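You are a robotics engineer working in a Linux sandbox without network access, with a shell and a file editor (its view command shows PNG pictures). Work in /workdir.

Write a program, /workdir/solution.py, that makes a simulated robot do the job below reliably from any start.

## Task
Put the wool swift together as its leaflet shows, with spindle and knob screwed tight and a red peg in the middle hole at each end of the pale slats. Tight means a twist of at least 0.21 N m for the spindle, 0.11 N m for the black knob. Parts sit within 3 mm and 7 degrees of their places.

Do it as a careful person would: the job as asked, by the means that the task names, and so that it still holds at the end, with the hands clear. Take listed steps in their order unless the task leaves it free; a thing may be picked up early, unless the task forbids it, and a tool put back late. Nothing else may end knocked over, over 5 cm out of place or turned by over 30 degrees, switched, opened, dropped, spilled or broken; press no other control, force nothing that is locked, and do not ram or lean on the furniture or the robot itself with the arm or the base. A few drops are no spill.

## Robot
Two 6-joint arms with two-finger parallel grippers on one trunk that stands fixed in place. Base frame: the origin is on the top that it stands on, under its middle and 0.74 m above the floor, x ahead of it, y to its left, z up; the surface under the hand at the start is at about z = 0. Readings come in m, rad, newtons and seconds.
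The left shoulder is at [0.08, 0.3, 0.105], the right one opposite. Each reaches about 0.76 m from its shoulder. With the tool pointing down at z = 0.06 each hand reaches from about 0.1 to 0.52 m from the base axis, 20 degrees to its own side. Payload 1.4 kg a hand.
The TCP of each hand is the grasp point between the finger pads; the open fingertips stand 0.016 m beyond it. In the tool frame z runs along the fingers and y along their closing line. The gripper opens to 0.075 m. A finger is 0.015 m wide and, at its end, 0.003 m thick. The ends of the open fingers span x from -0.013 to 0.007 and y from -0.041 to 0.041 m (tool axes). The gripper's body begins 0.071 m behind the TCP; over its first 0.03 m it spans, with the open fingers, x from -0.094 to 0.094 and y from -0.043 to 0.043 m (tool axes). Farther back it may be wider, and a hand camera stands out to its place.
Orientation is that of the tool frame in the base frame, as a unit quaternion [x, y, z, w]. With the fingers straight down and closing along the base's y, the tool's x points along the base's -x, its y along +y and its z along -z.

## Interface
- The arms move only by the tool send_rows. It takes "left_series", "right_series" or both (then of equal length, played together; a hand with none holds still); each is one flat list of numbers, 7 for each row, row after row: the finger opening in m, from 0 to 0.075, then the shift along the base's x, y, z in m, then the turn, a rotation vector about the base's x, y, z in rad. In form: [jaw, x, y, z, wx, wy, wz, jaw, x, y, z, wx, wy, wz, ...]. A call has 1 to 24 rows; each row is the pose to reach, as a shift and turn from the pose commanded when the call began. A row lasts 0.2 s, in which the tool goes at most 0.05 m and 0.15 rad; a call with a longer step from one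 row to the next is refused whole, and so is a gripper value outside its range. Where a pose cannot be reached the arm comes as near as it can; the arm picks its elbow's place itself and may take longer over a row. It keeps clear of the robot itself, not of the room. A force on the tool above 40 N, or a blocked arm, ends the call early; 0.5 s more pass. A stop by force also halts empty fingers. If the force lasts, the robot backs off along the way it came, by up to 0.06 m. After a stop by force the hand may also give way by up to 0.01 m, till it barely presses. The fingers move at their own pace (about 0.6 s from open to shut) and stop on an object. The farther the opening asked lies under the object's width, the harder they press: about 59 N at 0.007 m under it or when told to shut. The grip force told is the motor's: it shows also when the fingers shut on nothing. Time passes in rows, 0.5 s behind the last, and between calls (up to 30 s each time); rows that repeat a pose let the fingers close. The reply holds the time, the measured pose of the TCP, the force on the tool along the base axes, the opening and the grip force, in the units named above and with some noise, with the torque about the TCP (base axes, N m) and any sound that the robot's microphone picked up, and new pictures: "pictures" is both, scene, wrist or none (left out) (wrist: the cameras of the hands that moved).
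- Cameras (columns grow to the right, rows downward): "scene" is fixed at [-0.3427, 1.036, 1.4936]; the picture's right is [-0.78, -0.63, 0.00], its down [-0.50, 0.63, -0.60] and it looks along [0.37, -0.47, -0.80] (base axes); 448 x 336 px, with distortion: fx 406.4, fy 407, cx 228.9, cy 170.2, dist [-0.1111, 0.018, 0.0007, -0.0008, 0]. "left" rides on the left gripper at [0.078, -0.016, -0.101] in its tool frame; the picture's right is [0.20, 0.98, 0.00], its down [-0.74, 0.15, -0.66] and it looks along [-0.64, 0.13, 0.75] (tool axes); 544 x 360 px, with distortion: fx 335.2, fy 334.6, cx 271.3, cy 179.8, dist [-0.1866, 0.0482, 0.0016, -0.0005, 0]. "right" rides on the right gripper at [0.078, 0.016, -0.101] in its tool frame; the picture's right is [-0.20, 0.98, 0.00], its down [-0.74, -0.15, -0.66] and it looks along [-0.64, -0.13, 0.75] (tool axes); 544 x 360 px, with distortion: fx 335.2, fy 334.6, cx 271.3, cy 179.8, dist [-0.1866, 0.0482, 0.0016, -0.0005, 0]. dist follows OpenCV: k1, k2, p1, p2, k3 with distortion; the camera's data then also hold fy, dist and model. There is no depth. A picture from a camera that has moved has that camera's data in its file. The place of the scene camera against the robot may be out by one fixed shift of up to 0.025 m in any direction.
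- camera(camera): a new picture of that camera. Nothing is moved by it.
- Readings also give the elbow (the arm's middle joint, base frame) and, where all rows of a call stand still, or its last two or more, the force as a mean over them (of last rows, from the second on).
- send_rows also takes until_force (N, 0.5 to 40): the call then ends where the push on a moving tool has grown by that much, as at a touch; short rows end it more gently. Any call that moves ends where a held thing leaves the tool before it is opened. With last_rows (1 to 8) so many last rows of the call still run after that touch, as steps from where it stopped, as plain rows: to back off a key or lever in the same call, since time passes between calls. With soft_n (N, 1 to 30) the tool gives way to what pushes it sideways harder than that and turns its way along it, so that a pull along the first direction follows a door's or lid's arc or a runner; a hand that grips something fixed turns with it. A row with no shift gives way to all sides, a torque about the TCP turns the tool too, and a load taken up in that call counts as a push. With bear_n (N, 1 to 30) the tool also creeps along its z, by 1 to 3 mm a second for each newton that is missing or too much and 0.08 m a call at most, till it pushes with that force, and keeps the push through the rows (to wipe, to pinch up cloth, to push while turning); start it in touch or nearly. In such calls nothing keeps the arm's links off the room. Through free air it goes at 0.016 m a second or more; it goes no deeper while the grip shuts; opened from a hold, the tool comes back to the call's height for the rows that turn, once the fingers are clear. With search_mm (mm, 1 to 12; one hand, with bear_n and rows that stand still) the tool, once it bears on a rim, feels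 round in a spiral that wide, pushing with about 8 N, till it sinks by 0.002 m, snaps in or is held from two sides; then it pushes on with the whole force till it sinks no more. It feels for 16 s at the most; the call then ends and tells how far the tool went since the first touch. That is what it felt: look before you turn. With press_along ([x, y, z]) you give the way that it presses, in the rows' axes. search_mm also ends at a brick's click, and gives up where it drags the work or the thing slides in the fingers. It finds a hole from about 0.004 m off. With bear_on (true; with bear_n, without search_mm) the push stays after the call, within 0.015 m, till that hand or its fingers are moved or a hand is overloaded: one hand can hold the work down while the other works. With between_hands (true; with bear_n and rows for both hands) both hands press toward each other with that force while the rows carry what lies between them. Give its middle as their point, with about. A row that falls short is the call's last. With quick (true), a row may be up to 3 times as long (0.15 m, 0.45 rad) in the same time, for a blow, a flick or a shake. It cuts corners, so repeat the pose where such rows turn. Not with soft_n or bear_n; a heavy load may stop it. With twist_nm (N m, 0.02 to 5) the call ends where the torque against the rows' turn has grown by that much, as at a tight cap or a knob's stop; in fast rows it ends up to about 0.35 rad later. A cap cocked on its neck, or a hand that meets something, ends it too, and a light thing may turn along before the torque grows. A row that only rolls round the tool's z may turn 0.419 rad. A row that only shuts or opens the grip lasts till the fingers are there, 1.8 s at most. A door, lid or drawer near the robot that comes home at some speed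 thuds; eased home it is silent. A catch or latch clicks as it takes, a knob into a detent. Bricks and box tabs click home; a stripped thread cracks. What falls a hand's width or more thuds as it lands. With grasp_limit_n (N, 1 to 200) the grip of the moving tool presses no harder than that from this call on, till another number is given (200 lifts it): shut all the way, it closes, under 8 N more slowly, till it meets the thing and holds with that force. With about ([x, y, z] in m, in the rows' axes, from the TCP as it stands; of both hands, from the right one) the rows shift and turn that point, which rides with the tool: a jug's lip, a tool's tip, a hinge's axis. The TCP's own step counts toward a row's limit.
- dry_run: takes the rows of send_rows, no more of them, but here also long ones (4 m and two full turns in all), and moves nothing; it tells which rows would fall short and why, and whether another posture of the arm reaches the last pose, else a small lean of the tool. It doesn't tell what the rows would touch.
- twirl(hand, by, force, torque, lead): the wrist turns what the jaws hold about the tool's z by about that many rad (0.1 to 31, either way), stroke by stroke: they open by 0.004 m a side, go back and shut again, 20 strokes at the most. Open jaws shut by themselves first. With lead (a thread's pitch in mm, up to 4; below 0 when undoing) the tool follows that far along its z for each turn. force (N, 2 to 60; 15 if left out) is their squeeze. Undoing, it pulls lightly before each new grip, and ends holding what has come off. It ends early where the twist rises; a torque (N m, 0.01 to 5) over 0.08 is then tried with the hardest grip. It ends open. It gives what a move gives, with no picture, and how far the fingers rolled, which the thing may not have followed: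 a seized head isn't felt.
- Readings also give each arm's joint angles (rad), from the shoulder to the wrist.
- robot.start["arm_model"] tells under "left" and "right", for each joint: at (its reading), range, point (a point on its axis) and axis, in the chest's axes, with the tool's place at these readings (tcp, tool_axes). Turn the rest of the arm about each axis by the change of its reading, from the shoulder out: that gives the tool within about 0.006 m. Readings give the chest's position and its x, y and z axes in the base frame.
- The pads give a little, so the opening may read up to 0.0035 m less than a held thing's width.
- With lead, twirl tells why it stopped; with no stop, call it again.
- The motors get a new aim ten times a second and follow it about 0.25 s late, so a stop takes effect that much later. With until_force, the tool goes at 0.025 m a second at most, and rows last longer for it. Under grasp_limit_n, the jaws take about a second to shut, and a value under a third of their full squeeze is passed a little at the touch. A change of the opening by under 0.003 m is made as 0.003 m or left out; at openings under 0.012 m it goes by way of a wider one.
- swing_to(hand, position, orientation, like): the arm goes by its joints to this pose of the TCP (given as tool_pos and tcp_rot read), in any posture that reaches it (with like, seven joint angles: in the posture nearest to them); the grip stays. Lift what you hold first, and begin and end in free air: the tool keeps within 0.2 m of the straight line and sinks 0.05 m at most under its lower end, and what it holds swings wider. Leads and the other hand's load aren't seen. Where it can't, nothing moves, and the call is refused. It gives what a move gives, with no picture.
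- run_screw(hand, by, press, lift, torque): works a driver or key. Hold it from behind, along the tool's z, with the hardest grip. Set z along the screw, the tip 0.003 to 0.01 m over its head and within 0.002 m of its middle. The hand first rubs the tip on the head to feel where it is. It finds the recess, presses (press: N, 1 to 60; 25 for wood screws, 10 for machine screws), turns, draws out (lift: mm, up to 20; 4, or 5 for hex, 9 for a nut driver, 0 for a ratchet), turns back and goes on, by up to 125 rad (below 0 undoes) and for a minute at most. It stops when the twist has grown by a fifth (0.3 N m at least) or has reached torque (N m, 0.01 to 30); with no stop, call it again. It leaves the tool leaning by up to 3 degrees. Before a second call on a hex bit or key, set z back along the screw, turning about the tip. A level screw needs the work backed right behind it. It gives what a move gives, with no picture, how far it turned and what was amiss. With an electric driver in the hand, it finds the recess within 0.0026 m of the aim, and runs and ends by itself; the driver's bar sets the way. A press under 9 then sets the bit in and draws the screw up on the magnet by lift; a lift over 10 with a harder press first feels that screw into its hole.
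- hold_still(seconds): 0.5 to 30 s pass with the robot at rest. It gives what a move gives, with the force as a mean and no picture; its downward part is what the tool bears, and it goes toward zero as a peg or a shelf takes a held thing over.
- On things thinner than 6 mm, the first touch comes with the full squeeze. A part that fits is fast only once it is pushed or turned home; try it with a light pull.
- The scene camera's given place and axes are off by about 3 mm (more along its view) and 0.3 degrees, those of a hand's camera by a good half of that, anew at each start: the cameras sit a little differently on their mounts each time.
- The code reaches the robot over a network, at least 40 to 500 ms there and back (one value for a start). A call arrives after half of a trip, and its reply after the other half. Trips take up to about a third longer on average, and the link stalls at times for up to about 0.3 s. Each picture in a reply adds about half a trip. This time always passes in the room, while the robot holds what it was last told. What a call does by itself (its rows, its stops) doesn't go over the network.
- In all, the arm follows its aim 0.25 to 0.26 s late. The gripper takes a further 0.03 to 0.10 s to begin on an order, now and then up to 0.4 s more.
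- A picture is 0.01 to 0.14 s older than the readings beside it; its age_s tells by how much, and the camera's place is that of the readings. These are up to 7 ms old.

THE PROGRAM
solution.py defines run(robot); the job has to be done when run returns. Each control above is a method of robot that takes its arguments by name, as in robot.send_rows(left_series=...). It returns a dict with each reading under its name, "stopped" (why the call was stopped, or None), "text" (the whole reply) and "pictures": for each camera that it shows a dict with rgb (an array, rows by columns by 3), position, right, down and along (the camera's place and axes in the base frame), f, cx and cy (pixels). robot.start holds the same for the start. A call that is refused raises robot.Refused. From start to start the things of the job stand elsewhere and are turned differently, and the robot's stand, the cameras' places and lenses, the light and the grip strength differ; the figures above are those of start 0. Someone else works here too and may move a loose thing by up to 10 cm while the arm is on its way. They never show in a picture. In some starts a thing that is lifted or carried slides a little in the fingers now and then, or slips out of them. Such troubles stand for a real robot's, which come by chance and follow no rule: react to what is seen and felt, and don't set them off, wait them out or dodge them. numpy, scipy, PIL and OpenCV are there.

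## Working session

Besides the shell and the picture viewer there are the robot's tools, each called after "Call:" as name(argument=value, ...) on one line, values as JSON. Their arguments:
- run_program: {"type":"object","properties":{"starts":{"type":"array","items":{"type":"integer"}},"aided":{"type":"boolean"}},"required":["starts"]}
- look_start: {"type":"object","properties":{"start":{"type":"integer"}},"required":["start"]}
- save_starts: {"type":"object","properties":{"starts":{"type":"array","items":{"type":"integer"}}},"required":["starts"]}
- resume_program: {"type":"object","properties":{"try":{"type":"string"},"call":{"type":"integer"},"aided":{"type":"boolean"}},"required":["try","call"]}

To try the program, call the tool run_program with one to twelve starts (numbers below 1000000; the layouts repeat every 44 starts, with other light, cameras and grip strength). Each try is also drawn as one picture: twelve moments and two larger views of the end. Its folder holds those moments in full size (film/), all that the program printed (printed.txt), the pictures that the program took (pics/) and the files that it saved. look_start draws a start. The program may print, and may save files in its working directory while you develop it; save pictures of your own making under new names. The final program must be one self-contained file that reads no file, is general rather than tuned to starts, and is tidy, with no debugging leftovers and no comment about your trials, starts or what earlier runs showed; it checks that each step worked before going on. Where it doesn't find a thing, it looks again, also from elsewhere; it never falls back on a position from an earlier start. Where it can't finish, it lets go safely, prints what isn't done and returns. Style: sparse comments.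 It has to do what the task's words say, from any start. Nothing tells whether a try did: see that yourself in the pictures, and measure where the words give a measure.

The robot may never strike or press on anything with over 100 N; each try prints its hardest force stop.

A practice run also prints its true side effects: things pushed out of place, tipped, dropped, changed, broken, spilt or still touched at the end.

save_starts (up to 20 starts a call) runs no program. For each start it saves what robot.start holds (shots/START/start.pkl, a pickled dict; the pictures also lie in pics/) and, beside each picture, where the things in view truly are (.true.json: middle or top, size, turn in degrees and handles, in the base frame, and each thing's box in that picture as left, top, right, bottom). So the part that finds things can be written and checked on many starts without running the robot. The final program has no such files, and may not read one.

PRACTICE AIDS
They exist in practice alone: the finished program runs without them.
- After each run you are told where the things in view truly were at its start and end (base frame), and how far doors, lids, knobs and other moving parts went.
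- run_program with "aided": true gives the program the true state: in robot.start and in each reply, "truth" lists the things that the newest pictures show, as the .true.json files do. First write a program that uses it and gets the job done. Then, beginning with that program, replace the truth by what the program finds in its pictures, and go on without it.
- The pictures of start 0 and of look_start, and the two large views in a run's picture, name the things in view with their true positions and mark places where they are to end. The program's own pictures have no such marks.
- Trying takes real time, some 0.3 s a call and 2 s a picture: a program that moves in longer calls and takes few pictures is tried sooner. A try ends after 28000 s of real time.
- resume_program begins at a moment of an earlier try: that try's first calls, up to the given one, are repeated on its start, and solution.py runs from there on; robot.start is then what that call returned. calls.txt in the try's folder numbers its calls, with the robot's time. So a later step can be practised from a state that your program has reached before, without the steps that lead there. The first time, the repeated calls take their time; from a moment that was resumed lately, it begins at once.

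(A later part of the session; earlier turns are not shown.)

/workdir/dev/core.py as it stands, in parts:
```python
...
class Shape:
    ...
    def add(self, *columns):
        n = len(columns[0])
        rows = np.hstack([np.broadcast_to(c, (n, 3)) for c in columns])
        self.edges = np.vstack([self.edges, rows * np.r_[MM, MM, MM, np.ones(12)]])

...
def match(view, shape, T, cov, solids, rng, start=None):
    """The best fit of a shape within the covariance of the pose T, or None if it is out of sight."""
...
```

```bash
cd /workdir; cat src/08_motion.py; sed -n 1,140p src/07_plan.py
```

```text
# ---------------------------------------------------------------- moving

class Driver:
    """Sends the arms along paths of true postures, leading each joint by what its friction holds back."""

    SAG = np.array([0, 6, 2, 0, 0, 0]) * MM
    DRAG = np.array([7, 14, 13, 12, 11, 11]) * MM
    STIFFNESS = np.array([80, 80, 80, 10, 10, 10])

    def __init__(self, robot, world):
        self.robot, self.world = robot, world
        for arm in world.arms:
            arm.jaw, arm.drag = 0.075, self.DRAG.copy()
            arm.doubt = np.tile(np.diag([0.0, 0.003 ** 2]), (6, 1, 1))
            self.relax(arm)

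    def call(self, name, **options):
        try:
            reply = getattr(self.robot, name)(**options)
        except self.robot.Refused as refusal:
            raise Trouble("the robot refused a move: %s" % refusal) from None
        self.world.read(reply)
        return reply

    def look(self, arm):
        picture = self.robot.camera(camera=arm.name)["pictures"][arm.name]
        return self.world.develop(arm, picture)

    def aims(self, arm, postures, push=0.0):
        """The commands that take the joints through some postures, and how far each ran since it turned."""
        aims, run, last = [], np.zeros(6), arm.q
        for posture, push in zip(postures, np.broadcast_to(push, len(postures))):
            step = posture - arm.bend(posture - arm.posture + arm.q) - last
            step *= abs(step) > 0.001
            run, last = step + run * (run * step >= 0), last + step
            bearing = push and push * jacobian(arm.side, last, forward(arm.side, last)[:3, 3])[2] / self.STIFFNESS
            aims.append(np.clip(last - self.SAG + arm.drag * np.sign(run) - bearing, LOW + 0.03, HIGH - 0.03))
        return aims, run

    def send(self, aims, **options):
        """Plays rows of commanded postures, for one arm or both; returns the reply and whether all ran."""
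        paths = np.array([[arm.aim, *rows] for arm, rows in aims.items()]).transpose(1, 0, 2)
        rows, pace = [], 0.3 if options.get("quick") else 0.8
        for a, b in zip(paths, paths[1:]):
            n = int(max(self.strides(arm.side, *ends) for arm, *ends in zip(aims, a, b)) * pace) + 1
            rows += list(np.linspace(a, b, n + 1)[1:])
        for first in range(0, len(rows), 24):
            series = {}
            for arm, path in zip(aims, np.array(rows[first:first + 24]).transpose(1, 0, 2)):
                start, arm.aim = forward(arm.side, arm.aim), path[-1]
                series[arm.name + "_series"] = [
                    float(v) for T in forward(arm.side, path)
                    for v in (arm.jaw, *(T - start)[:3, 3], *rotvec(T[:3, :3] @ start[:3, :3].T))]
            reply = self.call("send_rows", **series, **options)
            if reply["stopped"] or "out of reach" in reply["text"]:
                for arm in aims:
                    self.relax(arm)
                return reply, False
        return reply, True

    @staticmethod
    def strides(side, a, b):
        """How many rows a straight joint move takes at a brisk pace."""
        T = forward(side, np.linspace(a, b, 9))
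        turns = norm(rotvec(T[1:, :3, :3] @ T[:-1, :3, :3].transpose(0, 2, 1)), axis=1)
        return 8 * max(norm(np.diff(T[:, :3, 3], axis=0), axis=1).max() / 0.038, turns.max() / 0.115)

    def relax(self, arm):
        """Takes the command to be where the arm rests, when it is not known."""
        arm.aim = arm.q - self.SAG
        arm.doubt[:, 0, 0] += 0.015 ** 2

    def follow(self, paths, touching=False, push=0.0, **options):
        """Moves along rows of postures; in the air it learns from where the joints come to rest."""
        plans = {arm: self.aims(arm, path, push) for arm, path in paths.items()}
        before = {arm: arm.q for arm in paths}
        reply, done = self.send({arm: aims + aims[-1:] for arm, (aims, _) in plans.items()}, **options)
        if not done:
            raise Stopped(reply["stopped"] or "a pose was out of reach")
        for arm, (aims, run) in plans.items():
            way = np.sign(run) * (abs(run) > 0.009)
            miss = arm.q - (aims[-1] + self.SAG - arm.drag * way)
            if not touching:
                gone = min(norm(arm.q - before[arm]), 1)
                P = arm.doubt + np.diag([0.0007 ** 2 + 0.012 ** 2 * gone, 0.003 ** 2 * gone])
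                H = np.c_[abs(way), -way]
                PH = np.einsum("nij,nj->ni", P, H)
                K = PH / ((PH * H).sum(1) + 0.0025 ** 2 + (0.004 * gone) ** 2)[:, None]
                arm.doubt = P - K[:, :, None] * PH[:, None]
                arm.aim = arm.aim + K[:, 0] * miss
                arm.drag = np.clip(arm.drag + K[:, 1] * miss, 0.003, 0.03)
        return reply

    def paced(self, sides, corners, speed=1.0):
        """Rows along straight joint moves, easing in and out of each, for one or more arms at once."""
        rows = []
        for a, b in zip(corners, corners[1:]):
            n = int(max(map(self.strides, sides, a, b)) / speed) + 2
            pace = np.minimum(np.minimum(np.arange(n) + 1, n - np.arange(n)) / 2, 1)
            rows += [np.add(a, t * np.subtract(b, a)) for t in np.cumsum(pace) / pace.sum()]
        return np.array(rows).transpose(1, 0, 2)

    def swing(self, goals):
        arms = list(goals)
        rows = self.paced([arm.side for arm in arms], [[arm.posture for arm in arms], list(goals.values())])
        self.follow(dict(zip(arms, rows)))

    def balls(self, arm):
        balls = hand_balls(arm.side, arm.gap if arm.load else max(arm.gap, arm.jaw))
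        if arm.load:
            held = arm.load.shape.balls
            balls = np.vstack([balls, np.c_[apply(arm.load.local, held[:, :3]), held[:, 3]]])
        return balls

    def posture(self, arm, T):
        q = arm.solve(T)
        if np.min(arm.leeway(q)) < 0:
            raise Trouble("the %s hand cannot reach that far" % arm.name)
        return q

    def travel(self, arm, goal):
        """Goes round the obstacles to a posture."""
        corners = Space(self.world, arm, [arm.load]).route(goal, self.balls(arm), self.world.rng)
        self.follow({arm: self.paced([arm.side], [[q] for q in corners], 0.8 if arm.load else 1)[0]})

    def straight(self, arm, T, step):
        shift, spin = (T - arm.T)[:3, 3], rotvec(T[:3, :3] @ arm.T[:3, :3].T)
        n = int(max(norm(shift) / step, norm(spin) / step / 4)) + 1
        return self.posture(arm, np.array([pose(arm.T[:3, 3] + shift * t, turn(spin * t) @ arm.T[:3, :3])
                                           for t in np.r_[np.arange(1, n), n - 0.25, n] / n]))

    def line(self, arm, T, step=0.012, **options):
        return self.follow({arm: self.straight(arm, T, step)}, **options)

    def jaws(self, arm, opening):
        arm.jaw = float(np.clip(opening, 0, 0.075))
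        self.send({arm: [arm.aim]})
# ---------------------------------------------------------------- planning

# Rows of balls across a finger: z, radius, the x of the rearmost, how many.
FINGER = [(14.4, 1.5, -4, 3), (8, 2, -10, 3), (0, 2.7, -17, 4), (-10, 3.8, -25, 5), (-22, 6.5, -34, 5),
          (-37, 9.5, -52, 5), (-57, 12, -84, 6)]
REACH = np.array([0.4, 0.4, 0.35, 0.25, 0.2, 0.17])


@functools.lru_cache
def hand_balls(side, gap):
    balls = [(x, s * (gap / MM / 2 + r), z, r + max(-z, 0) / 20) for s in (-1, 1)
             for z, r, back, n in FINGER for x in np.linspace(back, 6.5 - r, n)]
    balls += [(x, y, -80, 22) for x in (-77, -54, -31, -9) for y in (-30, 0, 30)]
    balls += [(-50, 0, -115, 42), (-44, 0, -165, 38), (80, -16 * side, -108, 23), (50, -12 * side, -114, 18),
              (18, -6 * side, -117, 20)]
    return np.array(balls) * MM


def lowest(T, balls):
    """The height of the lowest of some balls, for many poses."""
    return (T[:, 2, :3] @ balls[:, :3].T + T[:, 2, 3:] - balls[:, 3]).min(1)


def passing(points):
    """How near the straight way between each two points comes to the origin."""
    start, way = points[:, None], points - points[:, None]
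    share = np.clip(-(start * way).sum(2) / ((way * way).sum(2) + 1e-12), 0, 1)
    return norm(start + share[..., None] * way, axis=2)


def rest_posture(arm):
    return np.array([70 * DEG * arm.side, -0.1, -0.2, -0.25, 0, 0])


class Space:
    """The obstacles for one arm, with the other as it stands or as it will be parked."""

    # The robot refuses to take its arms nearer to each other than about this.
    GUARD = 0.045
    # The leaflet leans on the wall and so tells where it is; while it has not been seen, the arms keep short.
    BEHIND_LEAFLET, SHORT = 0.195, 0.64

    def __init__(self, world, arm, but=(), extra=(), parked=False):
        self.arm, self.clutter, other = arm, world.clutter, world.other(arm)
        self.boxes = world.boxes(but) + STAND.placed() + list(extra)
        limbs = other.limbs(rest_posture(other) if parked else other.posture)
        self.boxes += HAND_CAMERA.placed(limbs[-1][1])
        limbs += [(HAND, raised(other.T, -0.04))] * bool(other.load and not parked)
        self.neighbour = [box for shape, T in limbs for box in shape.placed(T)]
        self.wall = world.leaflet.T[0, 3] + self.BEHIND_LEAFLET if world.leaflet.known else self.SHORT

    def distance(self, P, boxes, radii=0.0, limit=0.07):
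        d = self.wall - P[..., 0]
        if self.clutter is not None:
            cell = np.moveaxis((P - TABLE[0, 0] - Z * CELL) / (2 * CELL), -1, 0)
            d = np.minimum(d, ndimage.map_coordinates(self.clutter, cell, order=1, mode="nearest"))
        return np.minimum(d - radii, clearance(P, boxes, radii, limit))

    def room(self, q, balls, others=True, floor=0.0, limit=0.035):
        """The least distance to an obstacle in each posture, for the arm and the balls at its tool."""
        F = self.arm.stand @ frames(self.arm.side, q)

        def at(i, points):
            return points @ F[:, i, :3, :3].transpose(0, 2, 1) + F[:, i, None, :3, 3]

        hand = at(6, balls[:, :3])
        links = np.hstack([at(2, np.outer([0, -0.06, -0.12], Z)), at(3, np.outer(np.arange(5) * -0.05, X))])
        P, radii = np.hstack([hand, links]), np.r_[balls[:, 3], np.full(8, 0.048)]
        d = np.minimum(self.distance(P, self.boxes, radii, limit), P[..., 2] - floor - radii)
        if others:
            d = np.minimum(d, clearance(P, self.neighbour, radii + self.GUARD * (radii > 0.0105), limit))
        own = clearance((hand - F[:, 2, None, :3, 3]) @ F[:, 2, :3, :3], UPPER_ARM.placed(), balls[:, 3], limit)
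        feet = clearance(hand, GUARDED.placed(), balls[:, 3], limit)
        return np.hstack([d, own, feet]).min(1)

    def detours(self, ends, balls, scatter, rng, n=600):
        """Postures round about the way between two; they keep a load level and mostly low."""
        arm, t = self.arm, np.clip(rng.uniform(-0.08, 1.08, (n, 1)), 0, 1)
        tools = arm.stand @ forward(arm.side, ends)
        via = ends[0] + t * (ends[1] - ends[0]) + rng.normal(0, scatter, (n, 6)) * rng.uniform(0, 1, (n, 1))
        T = arm.stand @ forward(arm.side, via)
        via += rng.uniform(0, 1, (n, 1)) * rng.uniform((0, -0.7, -0.4, 0, 0, 0), (0, 0, 0.2, 0.5, 0, 0), (n, 6))
        if arm.load:
            for tool, up in zip(T, unit((1 - t) * tools[0, 2, :3] + t * tools[1, 2, :3])):
                tool[:3, :3] = between(tool[:3, :3] @ up, Z) @ tool[:3, :3]
            floors = rng.choice([0.024, lowest(tools, balls).max() + 0.005, 0.1], n, p=(0.45, 0.4, 0.15))
            T[:, 2, 3] += floors + rng.exponential(0.2 * scatter, n) - lowest(T, balls)
            via = np.where(rng.random((n, 1)) > scatter - 0.15, arm.solve(T), via)
        exits = [T for step in (0.02, 0.04, 0.07) for T in (raised(tools, step), tools @ pose(-Z * step))]
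        via = np.vstack([arm.solve(np.vstack(exits)), via])
        return via[(arm.leeway(via) > 0.05) & (outreach(via) > 0.055)]

    def route(self, goal, balls, rng):
        """Postures that lead to the goal in straight joint moves, as wide of things as its ends allow."""
        arm = self.arm
        ends = np.array([arm.posture, goal])
        tight = self.room(ends, balls) - 0.002

        def free(q):
            away = norm((q[:, None] - ends) * REACH, axis=2)
            return self.room(q, balls) >= np.minimum((tight + 0.25 * np.maximum(away - 0.01, 0)).min(1), margin)

        @functools.cache
        def snag(a, b):
            q = np.linspace(a, b, 3 + int(norm(np.subtract(a, b) * REACH) / 0.008))
            for some in (q[2::5], q):
                stuck = some[~free(some)]
                if len(stuck):
                    return stuck[len(stuck) // 2]

        def height(q):
            T = arm.stand @ forward(arm.side, q) @ arm.load.local
            return (T[..., 2, :3] @ arm.load.shape.balls[:, :3].T + T[..., 2, 3:]).max(-1)

        for margin, scatter in ((0.02, 0.15), (0.02, 0.35), (0.013, 0.3), (0.009, 0.4), (0.006, 0.5)):
            snag.cache_clear()
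            if not arm.load and snag(*map(tuple, ends)) is None:
                return list(ends)
            via = self.detours(ends, balls, scatter, rng)
            nodes = np.vstack([ends, via[free(via)][:90]])
            costs = norm((nodes[:, None] - nodes) * REACH, axis=2)
            if arm.load:
                tops = height(nodes)
                costs *= 0.3 + (tops[:, None] + tops + 4 * height((nodes[:, None] + nodes) / 2)) / 0.3
            costs += 0.05
            for _ in range(400):
                lengths, onward = dijkstra(costs, indices=1, return_predecessors=True)
                if np.isinf(lengths[0]):
                    break
                path = [0]
                while path[-1] != 1:
                    path.append(onward[path[-1]])
                for a, b in zip(path, path[1:]):
                    stuck = snag(tuple(nodes[a]), tuple(nodes[b]))
                    if stuck is not None:
                        costs *= 1 + 0.5 * ramp(passing(((nodes - stuck) * REACH)[:, :4]), 0.06, 0)
                        costs[a, b] = costs[b, a] = np.inf
                        break
                else:
                    return list(nodes[path])
```

```bash
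cd /workdir; cp -r src bak/src10; python3 - <<'E'
import os,re,collections
d=collections.defaultdict(list); used=set()
for r in sorted(os.listdir('runs')):
    m=re.match(r'(\d+)_start(\d+)',r)
    if m:
        used.add(int(m[2])); d[int(m[2])%44].append(int(m[1]))
for l in range(44): print(l,d[l][-4:],end=' | ')
print(); print(sorted(used))
E
```

```text
0 [6, 28] | 1 [8, 9, 23, 34] | 2 [8, 28, 34, 35] | 3 [24, 25, 26, 27] | 4 [28, 34] | 5 [25, 34, 35] | 6 [28] | 7 [27] | 8 [23, 25, 27] | 9 [10, 28, 35] | 10 [28] | 11 [10, 30, 31] | 12 [25] | 13 [25] | 14 [27] | 15 [30] | 16 [10, 30, 31] | 17 [27, 28] | 18 [27, 28, 29] | 19 [30] | 20 [10, 30] | 21 [10, 23, 36, 36] | 22 [25, 27] | 23 [30] | 24 [30] | 25 [31, 33, 34, 35] | 26 [30, 31] | 27 [10, 30] | 28 [31] | 29 [27, 35] | 30 [31, 32, 34] | 31 [31] | 32 [25] | 33 [31] | 34 [27] | 35 [31, 35] | 36 [31] | 37 [34, 35, 36] | 38 [10, 27, 28] | 39 [27, 28, 35] | 40 [10, 34] | 41 [34] | 42 [34, 35] | 43 [25, 27, 35, 36] | 
[0, 1, 2, 3, 4, 5, 6, 7, 8, 9, 10, 11, 12, 13, 14, 15, 16, 17, 18, 19, 20, 21, 22, 24, 25, 26, 27, 28, 29, 30, 31, 32, 33, 34, 35, 36, 37, 38, 39, 40, 41, 42, 43, 44, 45, 46, 47, 48, 49, 52, 53, 55, 60, 61, 62, 64, 65, 66, 69, 70, 71, 74, 81, 82, 83, 84, 87, 90, 99, 104, 109, 111, 113, 125, 130, 131, 134, 137, 157, 201, 777, 1003, 2517, 31415, 40211]
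```

Call:
run_program(starts=[56,57,76,91,51,96,58,110,78,88,50,54])

```text
start 56: the simulator could not run this start; take another

start 57: the simulator could not run this start; take another

start 76: the simulator could not run this start; take another

start 91: the simulator could not run this start; take another

start 51: the simulator could not run this start; take another

start 96: the simulator could not run this start; take another

start 58: the simulator could not run this start; take another

start 110: the simulator could not run this start; take another

start 78: the simulator could not run this start; take another

start 88: the simulator could not run this start; take another

start 50: the simulator could not run this start; take another

start 54: the simulator could not run this start; take another
```

```bash
cd /workdir; free -m; df -h /workdir /tmp | cat; ps aux --sort=-rss | head -15 | cut -c1-170; ls -d runs/037* 2>/dev/null; for d in runs/037*; do echo $d $(ls $d | wc -l) $(tail -1 $d/dbg.txt 2>/dev/null | cut -c1-80); done; cat /sys/fs/cgroup/memory.max /sys/fs/cgroup/memory.peak /sys/fs/cgroup/memory.events 2>/dev/null; uptime
```

```text
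               total        used        free      shared  buff/cache   available
Mem:            3984         407        2767          13        1074        3576
Swap:              0           0           0
Filesystem      Size  Used Avail Use% Mounted on
/dev/vda        252G   15G   67G  18% /
/dev/vda        252G   15G   67G  18% /
USER       PID %CPU %MEM    VSZ   RSS TTY      STAT START   TIME COMMAND
root         1  0.7  0.3  67700 15188 ?        S<Ll 04:26   8:59 /process_api --firecracker-init --addr 0.0.0.0:2024 --max-ws-buffer-size 32768 --block-local-connections 
agent     9083  0.0  0.1   7112  4236 ?        R    23:56   0:00 ps aux --sort=-rss
agent      447  0.0  0.0   6092  3360 ?        Ss   04:26   0:01 bash /dev/fd/3
agent     9076  0.0  0.0   6092  3352 ?        S    23:56   0:00 bash /dev/fd/3
agent     9085  0.0  0.0   7696  3348 ?        S    23:56   0:00 cut -c1-170
agent     9084  0.0  0.0   7696  3284 ?        S    23:56   0:00 head -15
agent     9077  0.0  0.0   5832  2864 ?        S    23:56   0:00 bash /dev/fd/3
root       446  0.0  0.0   5584  1096 ?        Sl   04:26   0:15 line_io_tools/binary_backend --uid 1000 --gid 1000 --startup-timeout 60 --env {"AWS_CA_BUNDLE": "/etc/ssl
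root         2  0.0  0.0      0     0 ?        S    04:26   0:00 [kthreadd]
root         3  0.0  0.0      0     0 ?        S    04:26   0:00 [pool_workqueue_release]
root         4  0.0  0.0      0     0 ?        I<   04:26   0:00 [kworker/R-rcu_gp]
root         5  0.0  0.0      0     0 ?        I<   04:26   0:00 [kworker/R-sync_wq]
root         6  0.0  0.0      0     0 ?        I<   04:26   0:00 [kworker/R-kvfree_rcu_reclaim]
runs/037_start110
runs/037_start50
runs/037_start51
runs/037_start54
runs/037_start56
runs/037_start57
runs/037_start58
runs/037_start76
runs/037_start78
runs/037_start88
runs/037_start91
runs/037_start96
runs/037_start110 235 301 831 seen right [ 0.16 -0.62 44.81] [0.51 0.42 0.31]
runs/037_start50 289 364 727 v175 r
runs/037_start51 304 359 698 turned 3.1047 [0.27 0.28 0.06] [ 2.5 -1.7 3.2]
runs/037_start54 269 367 795 stroke 3.1 [ 0.49 -0.06 6.29] [-0.07 -0.46 1.31] [242.55 81.02] 42.
runs/037_start56 272 341 758 turned 3.0819 [ 0.19 0.41 -0.04] [ 3.4 -1.3 3. ]
runs/037_start57 273 384 737 stroke 3.1 [-0.47 -0.39 4.53] [-1.51 -2.27 0.38] [222.34 44.54] -15
runs/037_start58 282 391 745 flip upper pale slat [0.99 0.82]
runs/037_start76 298 398 734 stroke 3.1 [ 0.46 -0.1 4.9 ] [ 0.51 0.42 -0.8 ] [227.85 -76.71] 55.
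runs/037_start78 288 383 722 stroke 3.1 [ 0.14 -0.36 6.33] [-2.26 -0.86 0.85] [225.55 47.93] 115
runs/037_start88 308 370 787 seen left [-0.18 -0.02 -0.3 ] [0.18 0.13 0.14]
runs/037_start91 319 393 714 v190 r
runs/037_start96 311 377 715 align 0 4.37 [-2.32 0.33 0.14] 7
 23:56:20 up 19:29,  0 users,  load average: 5.18, 18.74, 21.79
```

```bash
cd /workdir; cat src/01_math.py | head -40; cat src/04_vision.py | sed -n 1,110p; cat mk.py
```

```text
"""Assembles the wool swift. Lengths are in m, poses are 4 x 4 matrices in the base frame."""
import contextlib
import copy
import functools
import itertools
from collections import namedtuple

import cv2
import numpy as np
from numpy.linalg import norm
from scipy import ndimage
from scipy.linalg import block_diag
from scipy.sparse.csgraph import dijkstra
from scipy.spatial import ConvexHull
from scipy.spatial.transform import Rotation

X, Y, Z = np.eye(3)
MM = 0.001
DEG = np.pi / 180


class Trouble(Exception):
    """A step could not be done as planned."""


class Blocked(Trouble):
    """There is no free way to a pose."""


class Stopped(Trouble):
    """A move ended before its goal."""


# ---------------------------------------------------------------- geometry

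def turn(v):
    return cv2.Rodrigues(np.array(v, float))[0]


def rotvec(R):
# ---------------------------------------------------------------- pictures

# Warmth, greenness and lightness against the table's: where each begins, holds and ends.
COLOURS = {
    "table": [(-0.3, -0.15, 0.14, 0.26), (-0.07, -0.04, 0.04, 0.07), (-1.0, -0.75, 8, 9)],
    "pale": [(0.35, 0.55, 1.2, 1.5), (-0.05, -0.01, 0.12, 0.2), (-9, -8, 8, 9)],
    "dark": [(0.25, 0.42, 1.1, 1.3), (-0.2, -0.14, -0.04, -0.01), (-9, -8, 0, 0.3)],
    "red": [(0.5, 0.7, 8, 9), (-9, -8, -0.19, -0.12), (-9, -8, 8, 9)],
    "white": [(0.1, 0.19, 0.48, 0.6), (-0.12, -0.07, 0.05, 0.1), (-0.45, -0.1, 8, 9)],
    "black": [(-0.3, -0.1, 0.35, 0.5), (-0.12, -0.07, 0.05, 0.1), (-9, -8, -0.7, -0.4)],
}


def ramp(x, zero, one):
    return np.clip((x - zero) / (one - zero), 0, 1)


def hidden(solids, P, slack=0.0):
    """Which points lie behind one of the convex solids, all in camera axes."""
    if not len(solids) or not len(P):
        return np.zeros(len(P), bool)
    rate = (solids[..., :3] @ P.T).astype(np.float32)
    t = -solids[..., 3:].astype(np.float32) / np.where(abs(rate) < 1e-9, 1e-9, rate)
    enter, leave = np.where(rate < 0, t, 0).max(1), np.where(rate < 0, 1, t).min(1)
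    return ((np.minimum(leave, 1) - np.maximum(enter, 0)) * norm(P, axis=1) > slack).any(0)


def lookup(image, u, mode=cv2.INTER_LINEAR):
    u = u.astype(np.float32)
    return cv2.remap(image, u[..., 0], u[..., 1], mode, borderMode=cv2.BORDER_REPLICATE)


class View:
    """A picture with its lens, its edges by direction, and its colours as judged against the table."""

    def __init__(self, picture):
        self.rgb = picture["rgb"]
        self.f = np.array([picture["f"], picture.get("fy", picture["f"])])
        self.c = np.array([picture["cx"], picture["cy"]])
        self.k = np.array(picture.get("dist", np.zeros(5)), float)
        self.size = np.array(self.rgb.shape[1::-1])
        axes = np.array([picture["right"], picture["down"], picture["along"]]).T
        self.given = pose(picture["position"], Rotation.from_matrix(axes).as_matrix())

    def pixels(self, P):
        z = np.maximum(P[..., 2], 1e-4)
        x, y, k = P[..., 0] / z, P[..., 1] / z, self.k
        r = np.minimum(x * x + y * y, 3)
        g = 1 + r * (k[0] + r * (k[1] + r * k[4]))
        return np.stack([x * g + 2 * k[2] * x * y + k[3] * (r + 2 * x * x),
                         y * g + k[2] * (r + 2 * y * y) + 2 * k[3] * x * y], -1) * self.f + self.c

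    def rays(self, u):
        K = np.array([(self.f[0], 0, self.c[0]), (0, self.f[1], self.c[1]), (0, 0, 1)])
        flat_rays = cv2.undistortPoints(np.array(u, float).reshape(-1, 1, 2), K, self.k)[:, 0]
        return np.c_[flat_rays, np.ones(len(flat_rays))]

    def shows(self, P, margin=3):
        u = self.pixels(P)
        return (P[..., 2] > 0.03) & ((u > margin) & (u < self.size - 1 - margin)).all(-1)

    def develop(self, camera, solids, usual=None):
        """Works out edges and colours; the table is the bluest on its plane, or what is like its usual tone."""
        L = np.log(cv2.GaussianBlur(self.rgb, (0, 0), 0.8).astype(np.float32) + 8)
        L = L @ np.array([(1, -0.5, 1 / 3), (0, 1, 1 / 3), (-1, -0.5, 1 / 3)], np.float32)
        u = np.mgrid[0:self.size[0]:4, 0:self.size[1]:4].T
        self.open = 1 - hidden(self.hand, self.rays(u)).reshape(u.shape[:2]).astype(np.float32)
        self.open = cv2.erode(self.open, np.ones((3, 3)))
        u = u[1::3, 1::3].reshape(-1, 2)
        rays = self.rays(u)
        P = rays * (camera[2, 3] / np.maximum(-rays @ camera[2, :3], 1e-3))[:, None]
        spot = apply(camera, P)
        clear = (abs(spot[:, 0] - 0.28) < 0.33) & (abs(spot[:, 1]) < 0.65) & ~hidden(solids, P)
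        tones = L[u[:, 1], u[:, 0]][clear if clear.sum() > 30 else slice(None)]
        tones = tones[tones[:, 2] >= np.percentile(tones[:, 2], 15)]
        if usual is None:
            tones = tones[tones[:, 0] <= np.percentile(tones[:, 0], 60)]
        else:
            tones = np.vstack([tones[(abs(tones - usual) < (0.08, 0.04, 0.6)).all(1)]] + [usual] * 25)
        self.table = np.median(tones, 0)
        self.tones = L - self.table
        self.image = self.rgb.astype(np.float32) * (140 / np.exp(self.table[2]))
        self.colours = {}
        smooth = cv2.GaussianBlur(self.image, (0, 0), 1.2)
        gx, gy = cv2.Sobel(smooth, -1, 1, 0) / 8, cv2.Sobel(smooth, -1, 0, 1) / 8
        xx, xy, yy = (cv2.transform(g, np.ones((1, 3))) for g in (gx * gx, gx * gy, gy * gy))
        maps = []
        for a in np.arange(8) * np.pi / 8:
            along = np.maximum(xx * np.cos(a) ** 2 + xy * np.sin(2 * a) + yy * np.sin(a) ** 2, 0)
            excess = np.sqrt(along) - np.sqrt(np.maximum(xx + yy - along, 0))
            maps.append(cv2.GaussianBlur(ramp(excess, 1, 9).astype(np.float32), (0, 0), 1.3))
        self.directed = (np.array(maps) * 255).astype(np.uint8)

    def colour(self, name):
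        if name not in self.colours:
            self.colours[name] = np.prod([ramp(tone, *limits[:2]) * ramp(tone, *limits[:1:-1]) for tone, limits
                                          in zip(cv2.split(self.tones), COLOURS[name])], 0)
        return self.colours[name]

    def edginess(self, u, directions):
        """For each row of pixels, how well they lie on edges of the given directions."""
        x, y = np.clip(np.round(u), 0, self.size - 1).astype(int).transpose(2, 0, 1)
        return self.directed[directions, y, x].mean(1) / 255

    def nearest_edges(self, u, n, reach):
        """Offset and strength of the clearest edge across each point, along its normal n."""
        s = np.arange(-reach - 1, reach + 1.1, 0.5)
        along = u[:, None] + n[:, None] * s[:, None]
        profile = sum(lookup(self.image, along + n[:, None, ::-1] * (o, -o), cv2.INTER_CUBIC)
                      for o in (-1, 0, 1)) / 3
#!/usr/bin/env python3
import glob,re,sys
parts=[open(f).read().strip('\n') for f in sorted(glob.glob('/workdir/src/*.py'))]
core='\n\n\n'.join(parts)+'\n'
open('/workdir/dev/core.py','w').write(core)
final=core.replace('    def note(self, *words):\n        pass\n\n','')
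final=''.join(l for l in final.splitlines(True) if not l.rstrip().endswith('# dev') and not l.lstrip().startswith('self.note('))
open('/workdir/dev/final.py','w').write(final)
if len(sys.argv)>1:
    open('/workdir/solution.py','w').write(final if sys.argv[1]=='final' else core+''.join('\n\n'+open(f).read() for f in sys.argv[1:]))
```

```bash
cd /workdir; grep -vE "stops so far|settle|align|  turned|tighten|sink" runs/037_start88/dbg.txt | awk '$1>=72 && $1<=182' | grep -vE "^ *[0-9]+ +[0-9]+ v[0-9]+ [lr] $" | cut -c1-150 | head -75
```

```text
 75   152 grip 0.0087 0.01
 78   156   < send_rows stopped in row 5 (right hand): the held thing left the tool; the commanded pose is now the measured one stopped in row 5 (righ
 78   156 TROUBLE stopped in row 5 (right hand): the held thing left the tool; the commanded pose is now the measured one
 81   160 watch right 1.08 [ 0.34  0.68 -0.65] 0.3389
 82   160 search spindle False [275.76 -44.53  74.73] [-0.99 -0.06  0.08] []
 83   166 watch right 1.3513 [ 0.44 -0.09 -0.89] 0.3404
 84   166 search spindle False [275.44 -44.54  74.77] [-0.99 -0.06  0.08] []
 85   173 watch right 1.7687 [-0.44  0.49 -0.75] 0.3352
 86   173 search spindle False [274.5  -44.61  74.58] [-0.99 -0.06  0.09] []
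 89   188 watch left 3.6338 [-0.3  -0.71 -0.64] 0.3454
 90   188 search spindle False [274.51 -44.62  74.55] [-0.99 -0.06  0.09] []
 94   211 watch left 1.2977 [-0.3  -0.7  -0.64] 0.3423
 95   211 search spindle False [274.51 -44.61  74.55] [-0.99 -0.06  0.09] []
 96   223 watch left 1.101 [ 0.49 -0.44 -0.75] 0.3415
 97   223 search spindle False [274.51 -44.62  74.54] [-0.99 -0.06  0.09] []
 99   236 watch right 1.1783 [ 0.34  0.68 -0.65] 0.3414
100   236 search spindle True [ 321.16 -300.33   16.  ] [-1. -0. -0.] [np.float64(1.3)]
101   243 watch right 1.1556 [ 0.52 -0.4  -0.75] 0.2187
102   243 search spindle True [ 320.73 -301.27   16.  ] [-1. -0.  0.] [np.float64(1.7)]
102   243 fetch spindle inf 2.8553
105   258 TROUBLE stopped in row 6 (right hand): the force on the tool passed its limit at 40 N (the readings are from after the stop); the commanded 
106   259 fetch spindle inf 2.8556
109   270 TROUBLE stopped in row 5 (right hand): the force on the tool passed its limit at 45 N (the readings are from after the stop); the commanded 
111   275 watch right 1.0855 [ 0.52 -0.4  -0.75] 0.2365
115   286 watch left 1.2213 [ 0.09 -0.76 -0.64] 0.2383
116   286 v116 l spi:93,0.69,0.7,0
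117   292 watch left 1.1304 [ 0.73  0.22 -0.64] 0.2406
119   295 watch left 1.0807 [ 0.35  0.56 -0.75] 0.2349
122   303 watch right 1.1986 [ 0.4   0.52 -0.75] 0.2422
124   308 watch right 1.1559 [-0.68  0.34 -0.65] 0.2418
125   308 fetch spindle inf 2.8578
133   332 grip 0.0306 0.032
142   347 fetch spindle 1.7917 inf
142   347 hold right [-6.73  0.   62.32] 1.0 0.03
147   359 v127 r !dis:63,0.95,0.9,57
148   361 TROUBLE stopped in row 4 (right hand): the force on the tool passed its limit at 48 N (the readings are from after the stop); the commanded 
149   362 fetch spindle 2.0046 inf
149   362 hold right [-7.46  0.   60.9 ] 1.2 0.03
157   371 grip 0.0 0.01
157   371 TROUBLE the fingers missed the spindle
159   374 fetch spindle 2.6908 inf
159   374 hold right [-5.05  0.   31.24] 1.0 0.052
161   376 v130 r !spi:83,0.01,0.0,0
161   376 followed spindle [ 199.85 -181.48   16.  ]
161   376 TROUBLE the spindle is not where it was
163   382 watch right 1.1858 [ 0.35 -0.55 -0.75] 0.2404
167   395 watch left 1.2204 [ 0.09 -0.76 -0.64] 0.2421
169   400 watch left 1.1301 [ 0.73  0.22 -0.64] 0.2414
171   404 watch left 1.0795 [ 0.35  0.56 -0.75] 0.2374
174   412 watch right 1.1958 [ 0.48  0.44 -0.75] 0.2343
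176   417 watch right 1.1539 [-0.68  0.34 -0.65] 0.2444
177   417 fetch spindle 3.1739 inf
177   417 hold right [-6.73  0.   62.32] 1.0 0.03
```

```bash
cd /workdir; for s in 57 78; do echo == $s; grep -vE "stops so far|settle|align|  turned|tighten|sink" runs/037_start$s/dbg.txt | awk '$1>=64 && $1<=92' | grep -vE "^ *[0-9]+ +[0-9]+ v[0-9]+ [lr] $" | cut -c1-170 | head -22; done
```

```text
== 57
 68   141 entry [ 0.05 -0.16  6.73] [-1.6  1.4 -0.3]
 71   143 seen right [-0.11  0.05  0.61] [0.43 0.64 0.6 ]
 72   143 seen left [ 0.37 -0.49  0.83] [0.18 0.18 0.26]
 75   147 placed cross slat [ 0.35 -0.41  0.27] 0.3768 -90.1563
 75   147 DONE cross slat
 75   147 bas[223,46,0] low[379,424,0] upp[410,538,0] spi[223,-250,16] kno[217,-334,0] dis[386,-57,0] dis[499,-162,0] peg[339,-232,10] peg[319,-175,10] peg[393,-213,10] p
 75   147 CHECKPOINT 75 75
 75   147 fetch spindle inf inf
 75   147 TROUBLE the spindle cannot be taken to its place
 80   181 watch left 1.3134 [-0.04 -0.76 -0.65] 0.3392
 81   181 search spindle True [ 223.82 -250.53   16.  ] [-1.  0. -0.] [np.float64(2.4)]
 85   199 watch right 1.2146 [-0.04  0.76 -0.65] 0.2194
 86   199 search spindle True [ 223.83 -250.53   16.  ] [-1.  0. -0.] [np.float64(4.1)]
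 86   199 fetch spindle 7.2273 13.0099
 86   199 hold left [ 6.01  0.   63.28] -0.85 0.016
== 78
 64   128 entry [0.74 0.86 6.17] [-2.6  0.8 -0.6]
 67   131 v98 r !low:148,0.42,0.2,1
 67   131 seen right [0.06 0.91 0.73] [0.41 0.49 0.44]
 68   131 seen left [-0.04  0.73  0.9 ] [0.22 0.18 0.26]
 71   135 placed cross slat [-0.23  0.45  0.98] 0.2422 -89.9274
 71   135 DONE cross slat
 71   135 bas[227,51,0] low[369,481,0] upp[464,569,0] spi[312,-182,16] kno[131,-190,0] dis[246,-227,0] dis[546,-246,0] peg[418,-181,10] peg[420,-121,10] peg[475,-182,10] 
 71   135 CHECKPOINT 71 71
 71   135 fetch spindle inf inf
 71   135 TROUBLE the spindle cannot be taken to its place
 74   162 watch right 1.0938 [ 0.76  0.04 -0.65] 0.3401
 75   162 search spindle True [ 311.85 -181.29   16.  ] [-1.  0. -0.] [np.float64(1.7)]
 76   167 watch right 1.1423 [ 0.3  -0.7  -0.65] 0.223
 77   167 search spindle True [ 311.42 -181.08   16.  ] [-1.  0. -0.] [np.float64(5.0)]
 77   167 fetch spindle 8.2217 11.2484
 77   167 hold left [ 6.73  0.   62.32] -1.0 0.016
 86   196 grip 0.0087 0.01
```

```bash
cd /workdir; sed -n 140,279p src/07_plan.py; cat vw; grep -E "^ *(10[0-9]|11[0-6]|14[2-8]) " runs/037_start88/dbg.txt | grep -E " v[0-9]+ " | cut -c1-100; grep -E "DONE|bas\[" runs/037_start88/dbg.txt | cut -c1-260 | head -8
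```

```text
                    return list(nodes[path])
        raise Blocked("there is no free way for the %s arm" % arm.name)


def vantages(world, arm, point, distance, but=()):
    """Postures from which the hand camera has a free view of a point, each with its cost and line of sight."""
    yaws, leans, rolls, ranges = np.array(list(itertools.product(
        np.arange(36) * np.pi / 18, (0.2, 0.45, 0.7, 0.85, 1, 1.15, 1.3), np.arange(-6, 7) * 0.4,
        (1, 1.15, 1.3, 1.5, 1.75, 2.1)))).T
    ahead = arm.camera.local[:3, :3] @ unit(np.array([0, -0.25, 1]))
    R = Rotation.from_euler("yz", np.c_[0.45 - leans, yaws]).as_matrix() @ DOWN
    R = R @ Rotation.from_rotvec(np.outer(rolls, ahead)).as_matrix()
    sights, tools = R @ ahead, np.tile(np.eye(4), (len(R), 1, 1))
    eyes = point - sights * distance * ranges[:, None]
    tools[:, :3, :3], tools[:, :3, 3] = R, eyes - R @ arm.camera.local[:3, 3]
    q = arm.solve(tools)
    ok = np.flatnonzero(arm.leeway(q) > 0.1)
    ok = ok[Space(world, arm, [arm.load]).room(q[ok], hand_balls(arm.side, 0.075)) > 0.03] if len(ok) else ok
    solids = np.vstack([world.other(arm).solids()] + [body.shape.solids @ inv(body.T)
                                                      for body in world.bodies() if body not in but])
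    around = point + np.vstack([AROUND[::2] * 0.012, (0, 0, 0), Z * 0.015])
    costs = (ranges + 0.3 * (abs(leans - 0.8) + abs(rolls) + norm((q - arm.posture) * REACH, axis=1)))[ok]
    costs += [3 * hidden(solids @ pose(eyes[i]), around - eyes[i], 0.002).mean() for i in ok]
    return [(costs[k], q[ok[k]], sights[ok[k]]) for k in np.argsort(costs)]


Grasp = namedtuple("Grasp", "tool width cost")
Hold = namedtuple("Hold", "cost arm grasp pick place gap parting")


@functools.cache
def grasps(shape):
    """Tool poses in a part's axes, with the width between the fingers and a cost."""
    def at(x, z, pitch, depth, width, cost, roll=0):
        R = turn(X * roll * DEG) @ downward(0, pitch)
        return Grasp(pose((x * MM, 0, z * MM), R) @ pose(-Z * depth * MM), width * MM, cost)

    if shape is DISC:
        return [at(0, z, pitch, 12, 40, 2 * abs(pitch - 0.1)) for pitch, z in
                ((0, 5.8), (0.2, 6.3), (0.4, 6.8), (0.6, 7), (0.8, 7), (1, 7), (-0.25, 6.8), (1.3, 4.5), (-1.2, 4.5))]
    if shape is KNOB:
        return ([at(0, 19, pitch, 8, 32, 2 * min(abs(pitch), 1))
                 for pitch in (0, 0.2, 0.4, 0.6, 0.8, -0.3, -0.55, -0.8, 1.57, -1.57, 3.14)]
                + [at(0, z, pitch, 12, 32, 2) for z, pitch in ((19, 0.95), (19, 1.1), (15.5, 2.5), (15.5, 2.65))]
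                + [at(0, 19, pitch, 8, 33, 2.5 + abs(pitch), roll) for pitch in (0, -0.3, 0.3) for roll in (-12, 12)])
    if shape is SPINDLE:
        return [at(0, z, pitch, depth, width, cost + 0.5 * abs(pitch - 0.3))
                for z, depth, width, cost in ((28, 6, 32, 0), (58, 8, 10, 1)) for pitch in
                (-3, -2.5, -2, -1.57, -1.2, -1, -0.85, -0.7, -0.5, 0, 0.3, 0.5, 0.7, 0.85, 1, 1.2, 1.57, 2)]
    if shape is PEG:
        # The head is thicker than the shank, so it has to stay outside the fingers.
        return ([at(0, z, pitch, 2, 17, abs(z - 55) / 40 + abs(pitch + 0.6))
                 for z in (42, 55, 68) for pitch in (-0.4, -0.55, -0.7, -0.9, -1.15)]
                + [at(0, z, pitch, 10, 17, 1.5 + abs(abs(pitch) - 0.8)) for z, pitch in
                   ((60, -0.8), (60, -1.1), (60, -1.57), (35, -1.57), (80, -1.57), (45, 1.05), (60, 1.25), (70, 1.57))])
    return ([at(x, 9, pitch, 9.5 + 5 * abs(pitch), 34, cost + 1.5 * abs(pitch - 0.1))
             for x, cost in ((33, 0), (55, 0.6), (80, 2), (0, 0.5), (-45, 1.5)) for pitch in (0, 0.2, 0.4, 0.6, -0.25)]
            + [at(x, 9, pitch, depth, width, abs(x) / 40 + 2 * pitch, roll) for x in (33, -33, 70) for pitch in (0, 0.4)
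               for roll, depth, width in ((90, 19, 18), (-90, 19, 18), (180, 17, 34))])


def grasps_of(body):
    """The grasps of a part, and last the one that it is held in, as it has become if the part has slid."""
    if not body.held:
        return grasps(body.shape)
    grasp, tool = body.parent.hold.grasp, inv(body.local)
    slid = (abs(tool - grasp.tool)[2] > (0.1, 0.1, 0.1, 0.0025)).any()
    return grasps(body.shape) + [grasp._replace(tool=tool) if slid else grasp]


def spins(shape, T):
    """The poses that a part cannot be told from T in; a lying one keeps a level y among them."""
    if not len(shape.flanks):
        return np.array([T, T @ flat(0, 0, np.pi)])
    return np.array([T @ flat(0, 0, np.arctan2(T[2, 1], T[2, 0]) + a) for a in np.arange(24) * np.pi / 12])


BACK, LIFT, HOVER = 0.04, 0.03, 0.015


def rate(space, body, T, lift):
    """For each grasp of a part at the pose T: the cost, tool pose and jaw opening of the best way to take it."""
    arm, options = space.arm, grasps_of(body)
    tools = spins(body.shape, T)[None] @ np.array([grasp.tool for grasp in options])[:, None]
    q = arm.solve(np.array([tools, tools @ pose(-Z * BACK / 2), tools @ pose(-Z * BACK),
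                            raised(tools, lift / 2), raised(tools, lift)]))
    leeways = arm.leeway(q).min(0)
    strain = 3 * ramp(leeways, 0.3, 0.05) + 0.15 * q[0, ..., 5] ** 2 + 0.8 * q[0, ..., 4] ** 2
    strain += 12 * np.maximum(norm(tools[..., :2, 3] - foot(arm.side)[:2], axis=-1) - 0.45, 0)
    strain[(leeways < 0.05) | (abs(tools[..., 2, 1]) > 0.95) | (tools[..., 2, 2] > 0.1)] = np.inf
    costs, gaps, each = np.full(leeways.shape, np.inf), np.zeros(leeways.shape), np.arange(len(options))
    ranks, widths = strain.argsort(1).argsort(1), np.array([grasp.width for grasp in options])
    near = copy.copy(space)
    near.boxes = space.boxes + body.shape.placed(T)
    for (first, last), width, (spare, cost) in itertools.product(
            ((0, 1), (1, 5), (5, 24)), set(widths), ((0.02, 0), (0.011, 0.8), (0.006, 2))):
        i, j = np.nonzero((ranks >= first) & (ranks < last) & (widths == width)[:, None]
                          & (costs.min(1)[:, None] > strain + cost + 0.5))
        balls = hand_balls(arm.side, width + spare)
        high = lowest(tools[i, j], balls) > 0.0005
        i, j = i[high], j[high]
        if len(i):
            room = np.vstack([near.room(q[:3, i, j].reshape(-1, 6), balls, True, -0.004, 0.006).reshape(3, -1),
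                              space.room(q[3:, i, j].reshape(-1, 6), balls, True, -0.004, 0.006).reshape(2, -1)]).min(0)
            total = np.where(room > 0.0012, strain[i, j] + cost + 4 * ramp(room, 0.005, 0), np.inf)
            gaps[i, j] = np.where(total < costs[i, j], width + spare, gaps[i, j])
            costs[i, j] = np.minimum(total, costs[i, j])
    best = costs.argmin(1)
    return costs[each, best], tools[each, best], gaps[each, best]


def ratings(world, body, T, lift=LIFT, gone=(), ghost=()):
    """Both arms' ratings of a part's grasps at T, with some bodies gone and some boxes added."""
    return [rate(Space(world, arm, [body, *gone], ghost, True), body, T, lift) for arm in world.arms]


def holds(world, body, picks, places):
    """The ways for either arm to take a part from one rated pose to another, the best first."""
    found = [Hold(pick[0][i] + place[0][i] + grasp.cost, arm, grasp, pick[1][i], place[1][i], pick[2][i], place[2][i])
             for arm, pick, place in zip(world.arms, picks, places) for i, grasp in enumerate(grasps_of(body))]
    return sorted((hold for hold in found if np.isfinite(hold.cost)), key=lambda hold: hold.cost)


def cheapest(found):
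    return found[0].cost if found else np.inf


def stroke(space, grip):
    """The widest clockwise sweep of headings, up to half a turn, in which a hand can grip a point from above."""
    arm = space.arm
    yaws = np.arctan2(*(grip - foot(arm.side))[1::-1]) + np.linspace(1.85, -1.85, 38)
    tools = np.array([pose(grip, downward(yaw)) for yaw in yaws])
    q = arm.solve(tools)
    ok = (arm.leeway(q) > 0.09) & (arm.leeway(arm.solve(raised(tools, 0.006))) > 0.06)
    if ok.any():
        ok[ok] = space.room(q[ok], hand_balls(arm.side, 0.056)) > 0.003
    runs = [yaws[part] for part, in ndimage.find_objects(ndimage.label(ok)[0])]
    run = max(runs, key=len, default=yaws[:1])
    spare = max(len(run) - 32, 0) // 2
    return run[spare], run[spare:spare + 32][-1]
#!/usr/bin/env python3
# vw run cols scale n...
import sys,glob; sys.path.insert(0,'/workdir/tmp')
import cv2; from mont import mont
d=sorted(glob.glob(f'/workdir/runs/{sys.argv[1]}*'))[-1]; s=float(sys.argv[3])
cv2.imwrite('/workdir/tmp/a.png',mont([cv2.resize(cv2.imread(f'{d}/v{int(n):03d}.jpg'),None,fx=s/2,fy=s/2,interpolation=cv2.INTER_AREA) for n in sys.argv[4:]],int(sys.argv[2]),labels=sys.argv[4:]))
100   236 v110 r 
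102   243 v111 r 
102   243 v112 r 
104   255 v113 r 
108   268 v114 r 
112   275 v115 r 
116   286 v116 l spi:93,0.69,0.7,0
142   347 v125 r 
145   356 v126 r 
147   359 v127 r !dis:63,0.95,0.9,57
 21    31 DONE survey
 21    31 bas[362,272,0] cro[286,389,0] low[474,510,0] upp[305,603,0] spi[297,-34,16] kno[72,-111,0] dis[365,101,0] dis[407,-242,0] peg[426,-84,10] peg[423,-24,10] peg[483,-82,10] peg[480,-22,10] blo[423,-55,0] lea[540,160,6]
 37    89 DONE base slat
 37    89 bas[234,37,0] cro[286,389,0] low[475,510,0] upp[305,603,0] spi[297,-34,16] kno[72,-112,0] dis[365,101,0] dis[407,-242,0] peg[426,-85,10] peg[423,-25,10] peg[483,-82,10] peg[480,-22,10] blo[423,-55,0] lea[540,160,6]
 67   137 DONE cross slat
 67   137 bas[234,39,0] low[475,511,0] upp[305,603,0] spi[297,-34,16] kno[73,-111,0] dis[366,101,0] dis[407,-242,0] peg[426,-85,10] peg[424,-24,10] peg[483,-82,10] peg[481,-22,10] blo[423,-55,0] lea[541,160,6]
282   628 DONE spindle
282   628 bas[229,39,0] low[473,511,0] upp[302,603,0] kno[72,-112,0] dis[365,101,0] dis[407,-243,0] peg[426,-84,10] peg[423,-24,10] peg[483,-81,10] peg[480,-21,10] blo[423,-54,0] lea[541,161,6]
```

```bash
cd /workdir; ./vw 037_start88 3 0.8 110 111 113 114 126 127; python3 - <<'E'
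import pickle,gzip,sys
print([f for f in sorted(__import__('os').listdir('runs/037_start88')) if f.startswith(('w010','w014','log','calls'))])
E
```

```text
['w0100.gz', 'w0102.gz', 'w0104.gz', 'w0108.gz', 'w0142.gz', 'w0145.gz', 'w0147.gz']
```

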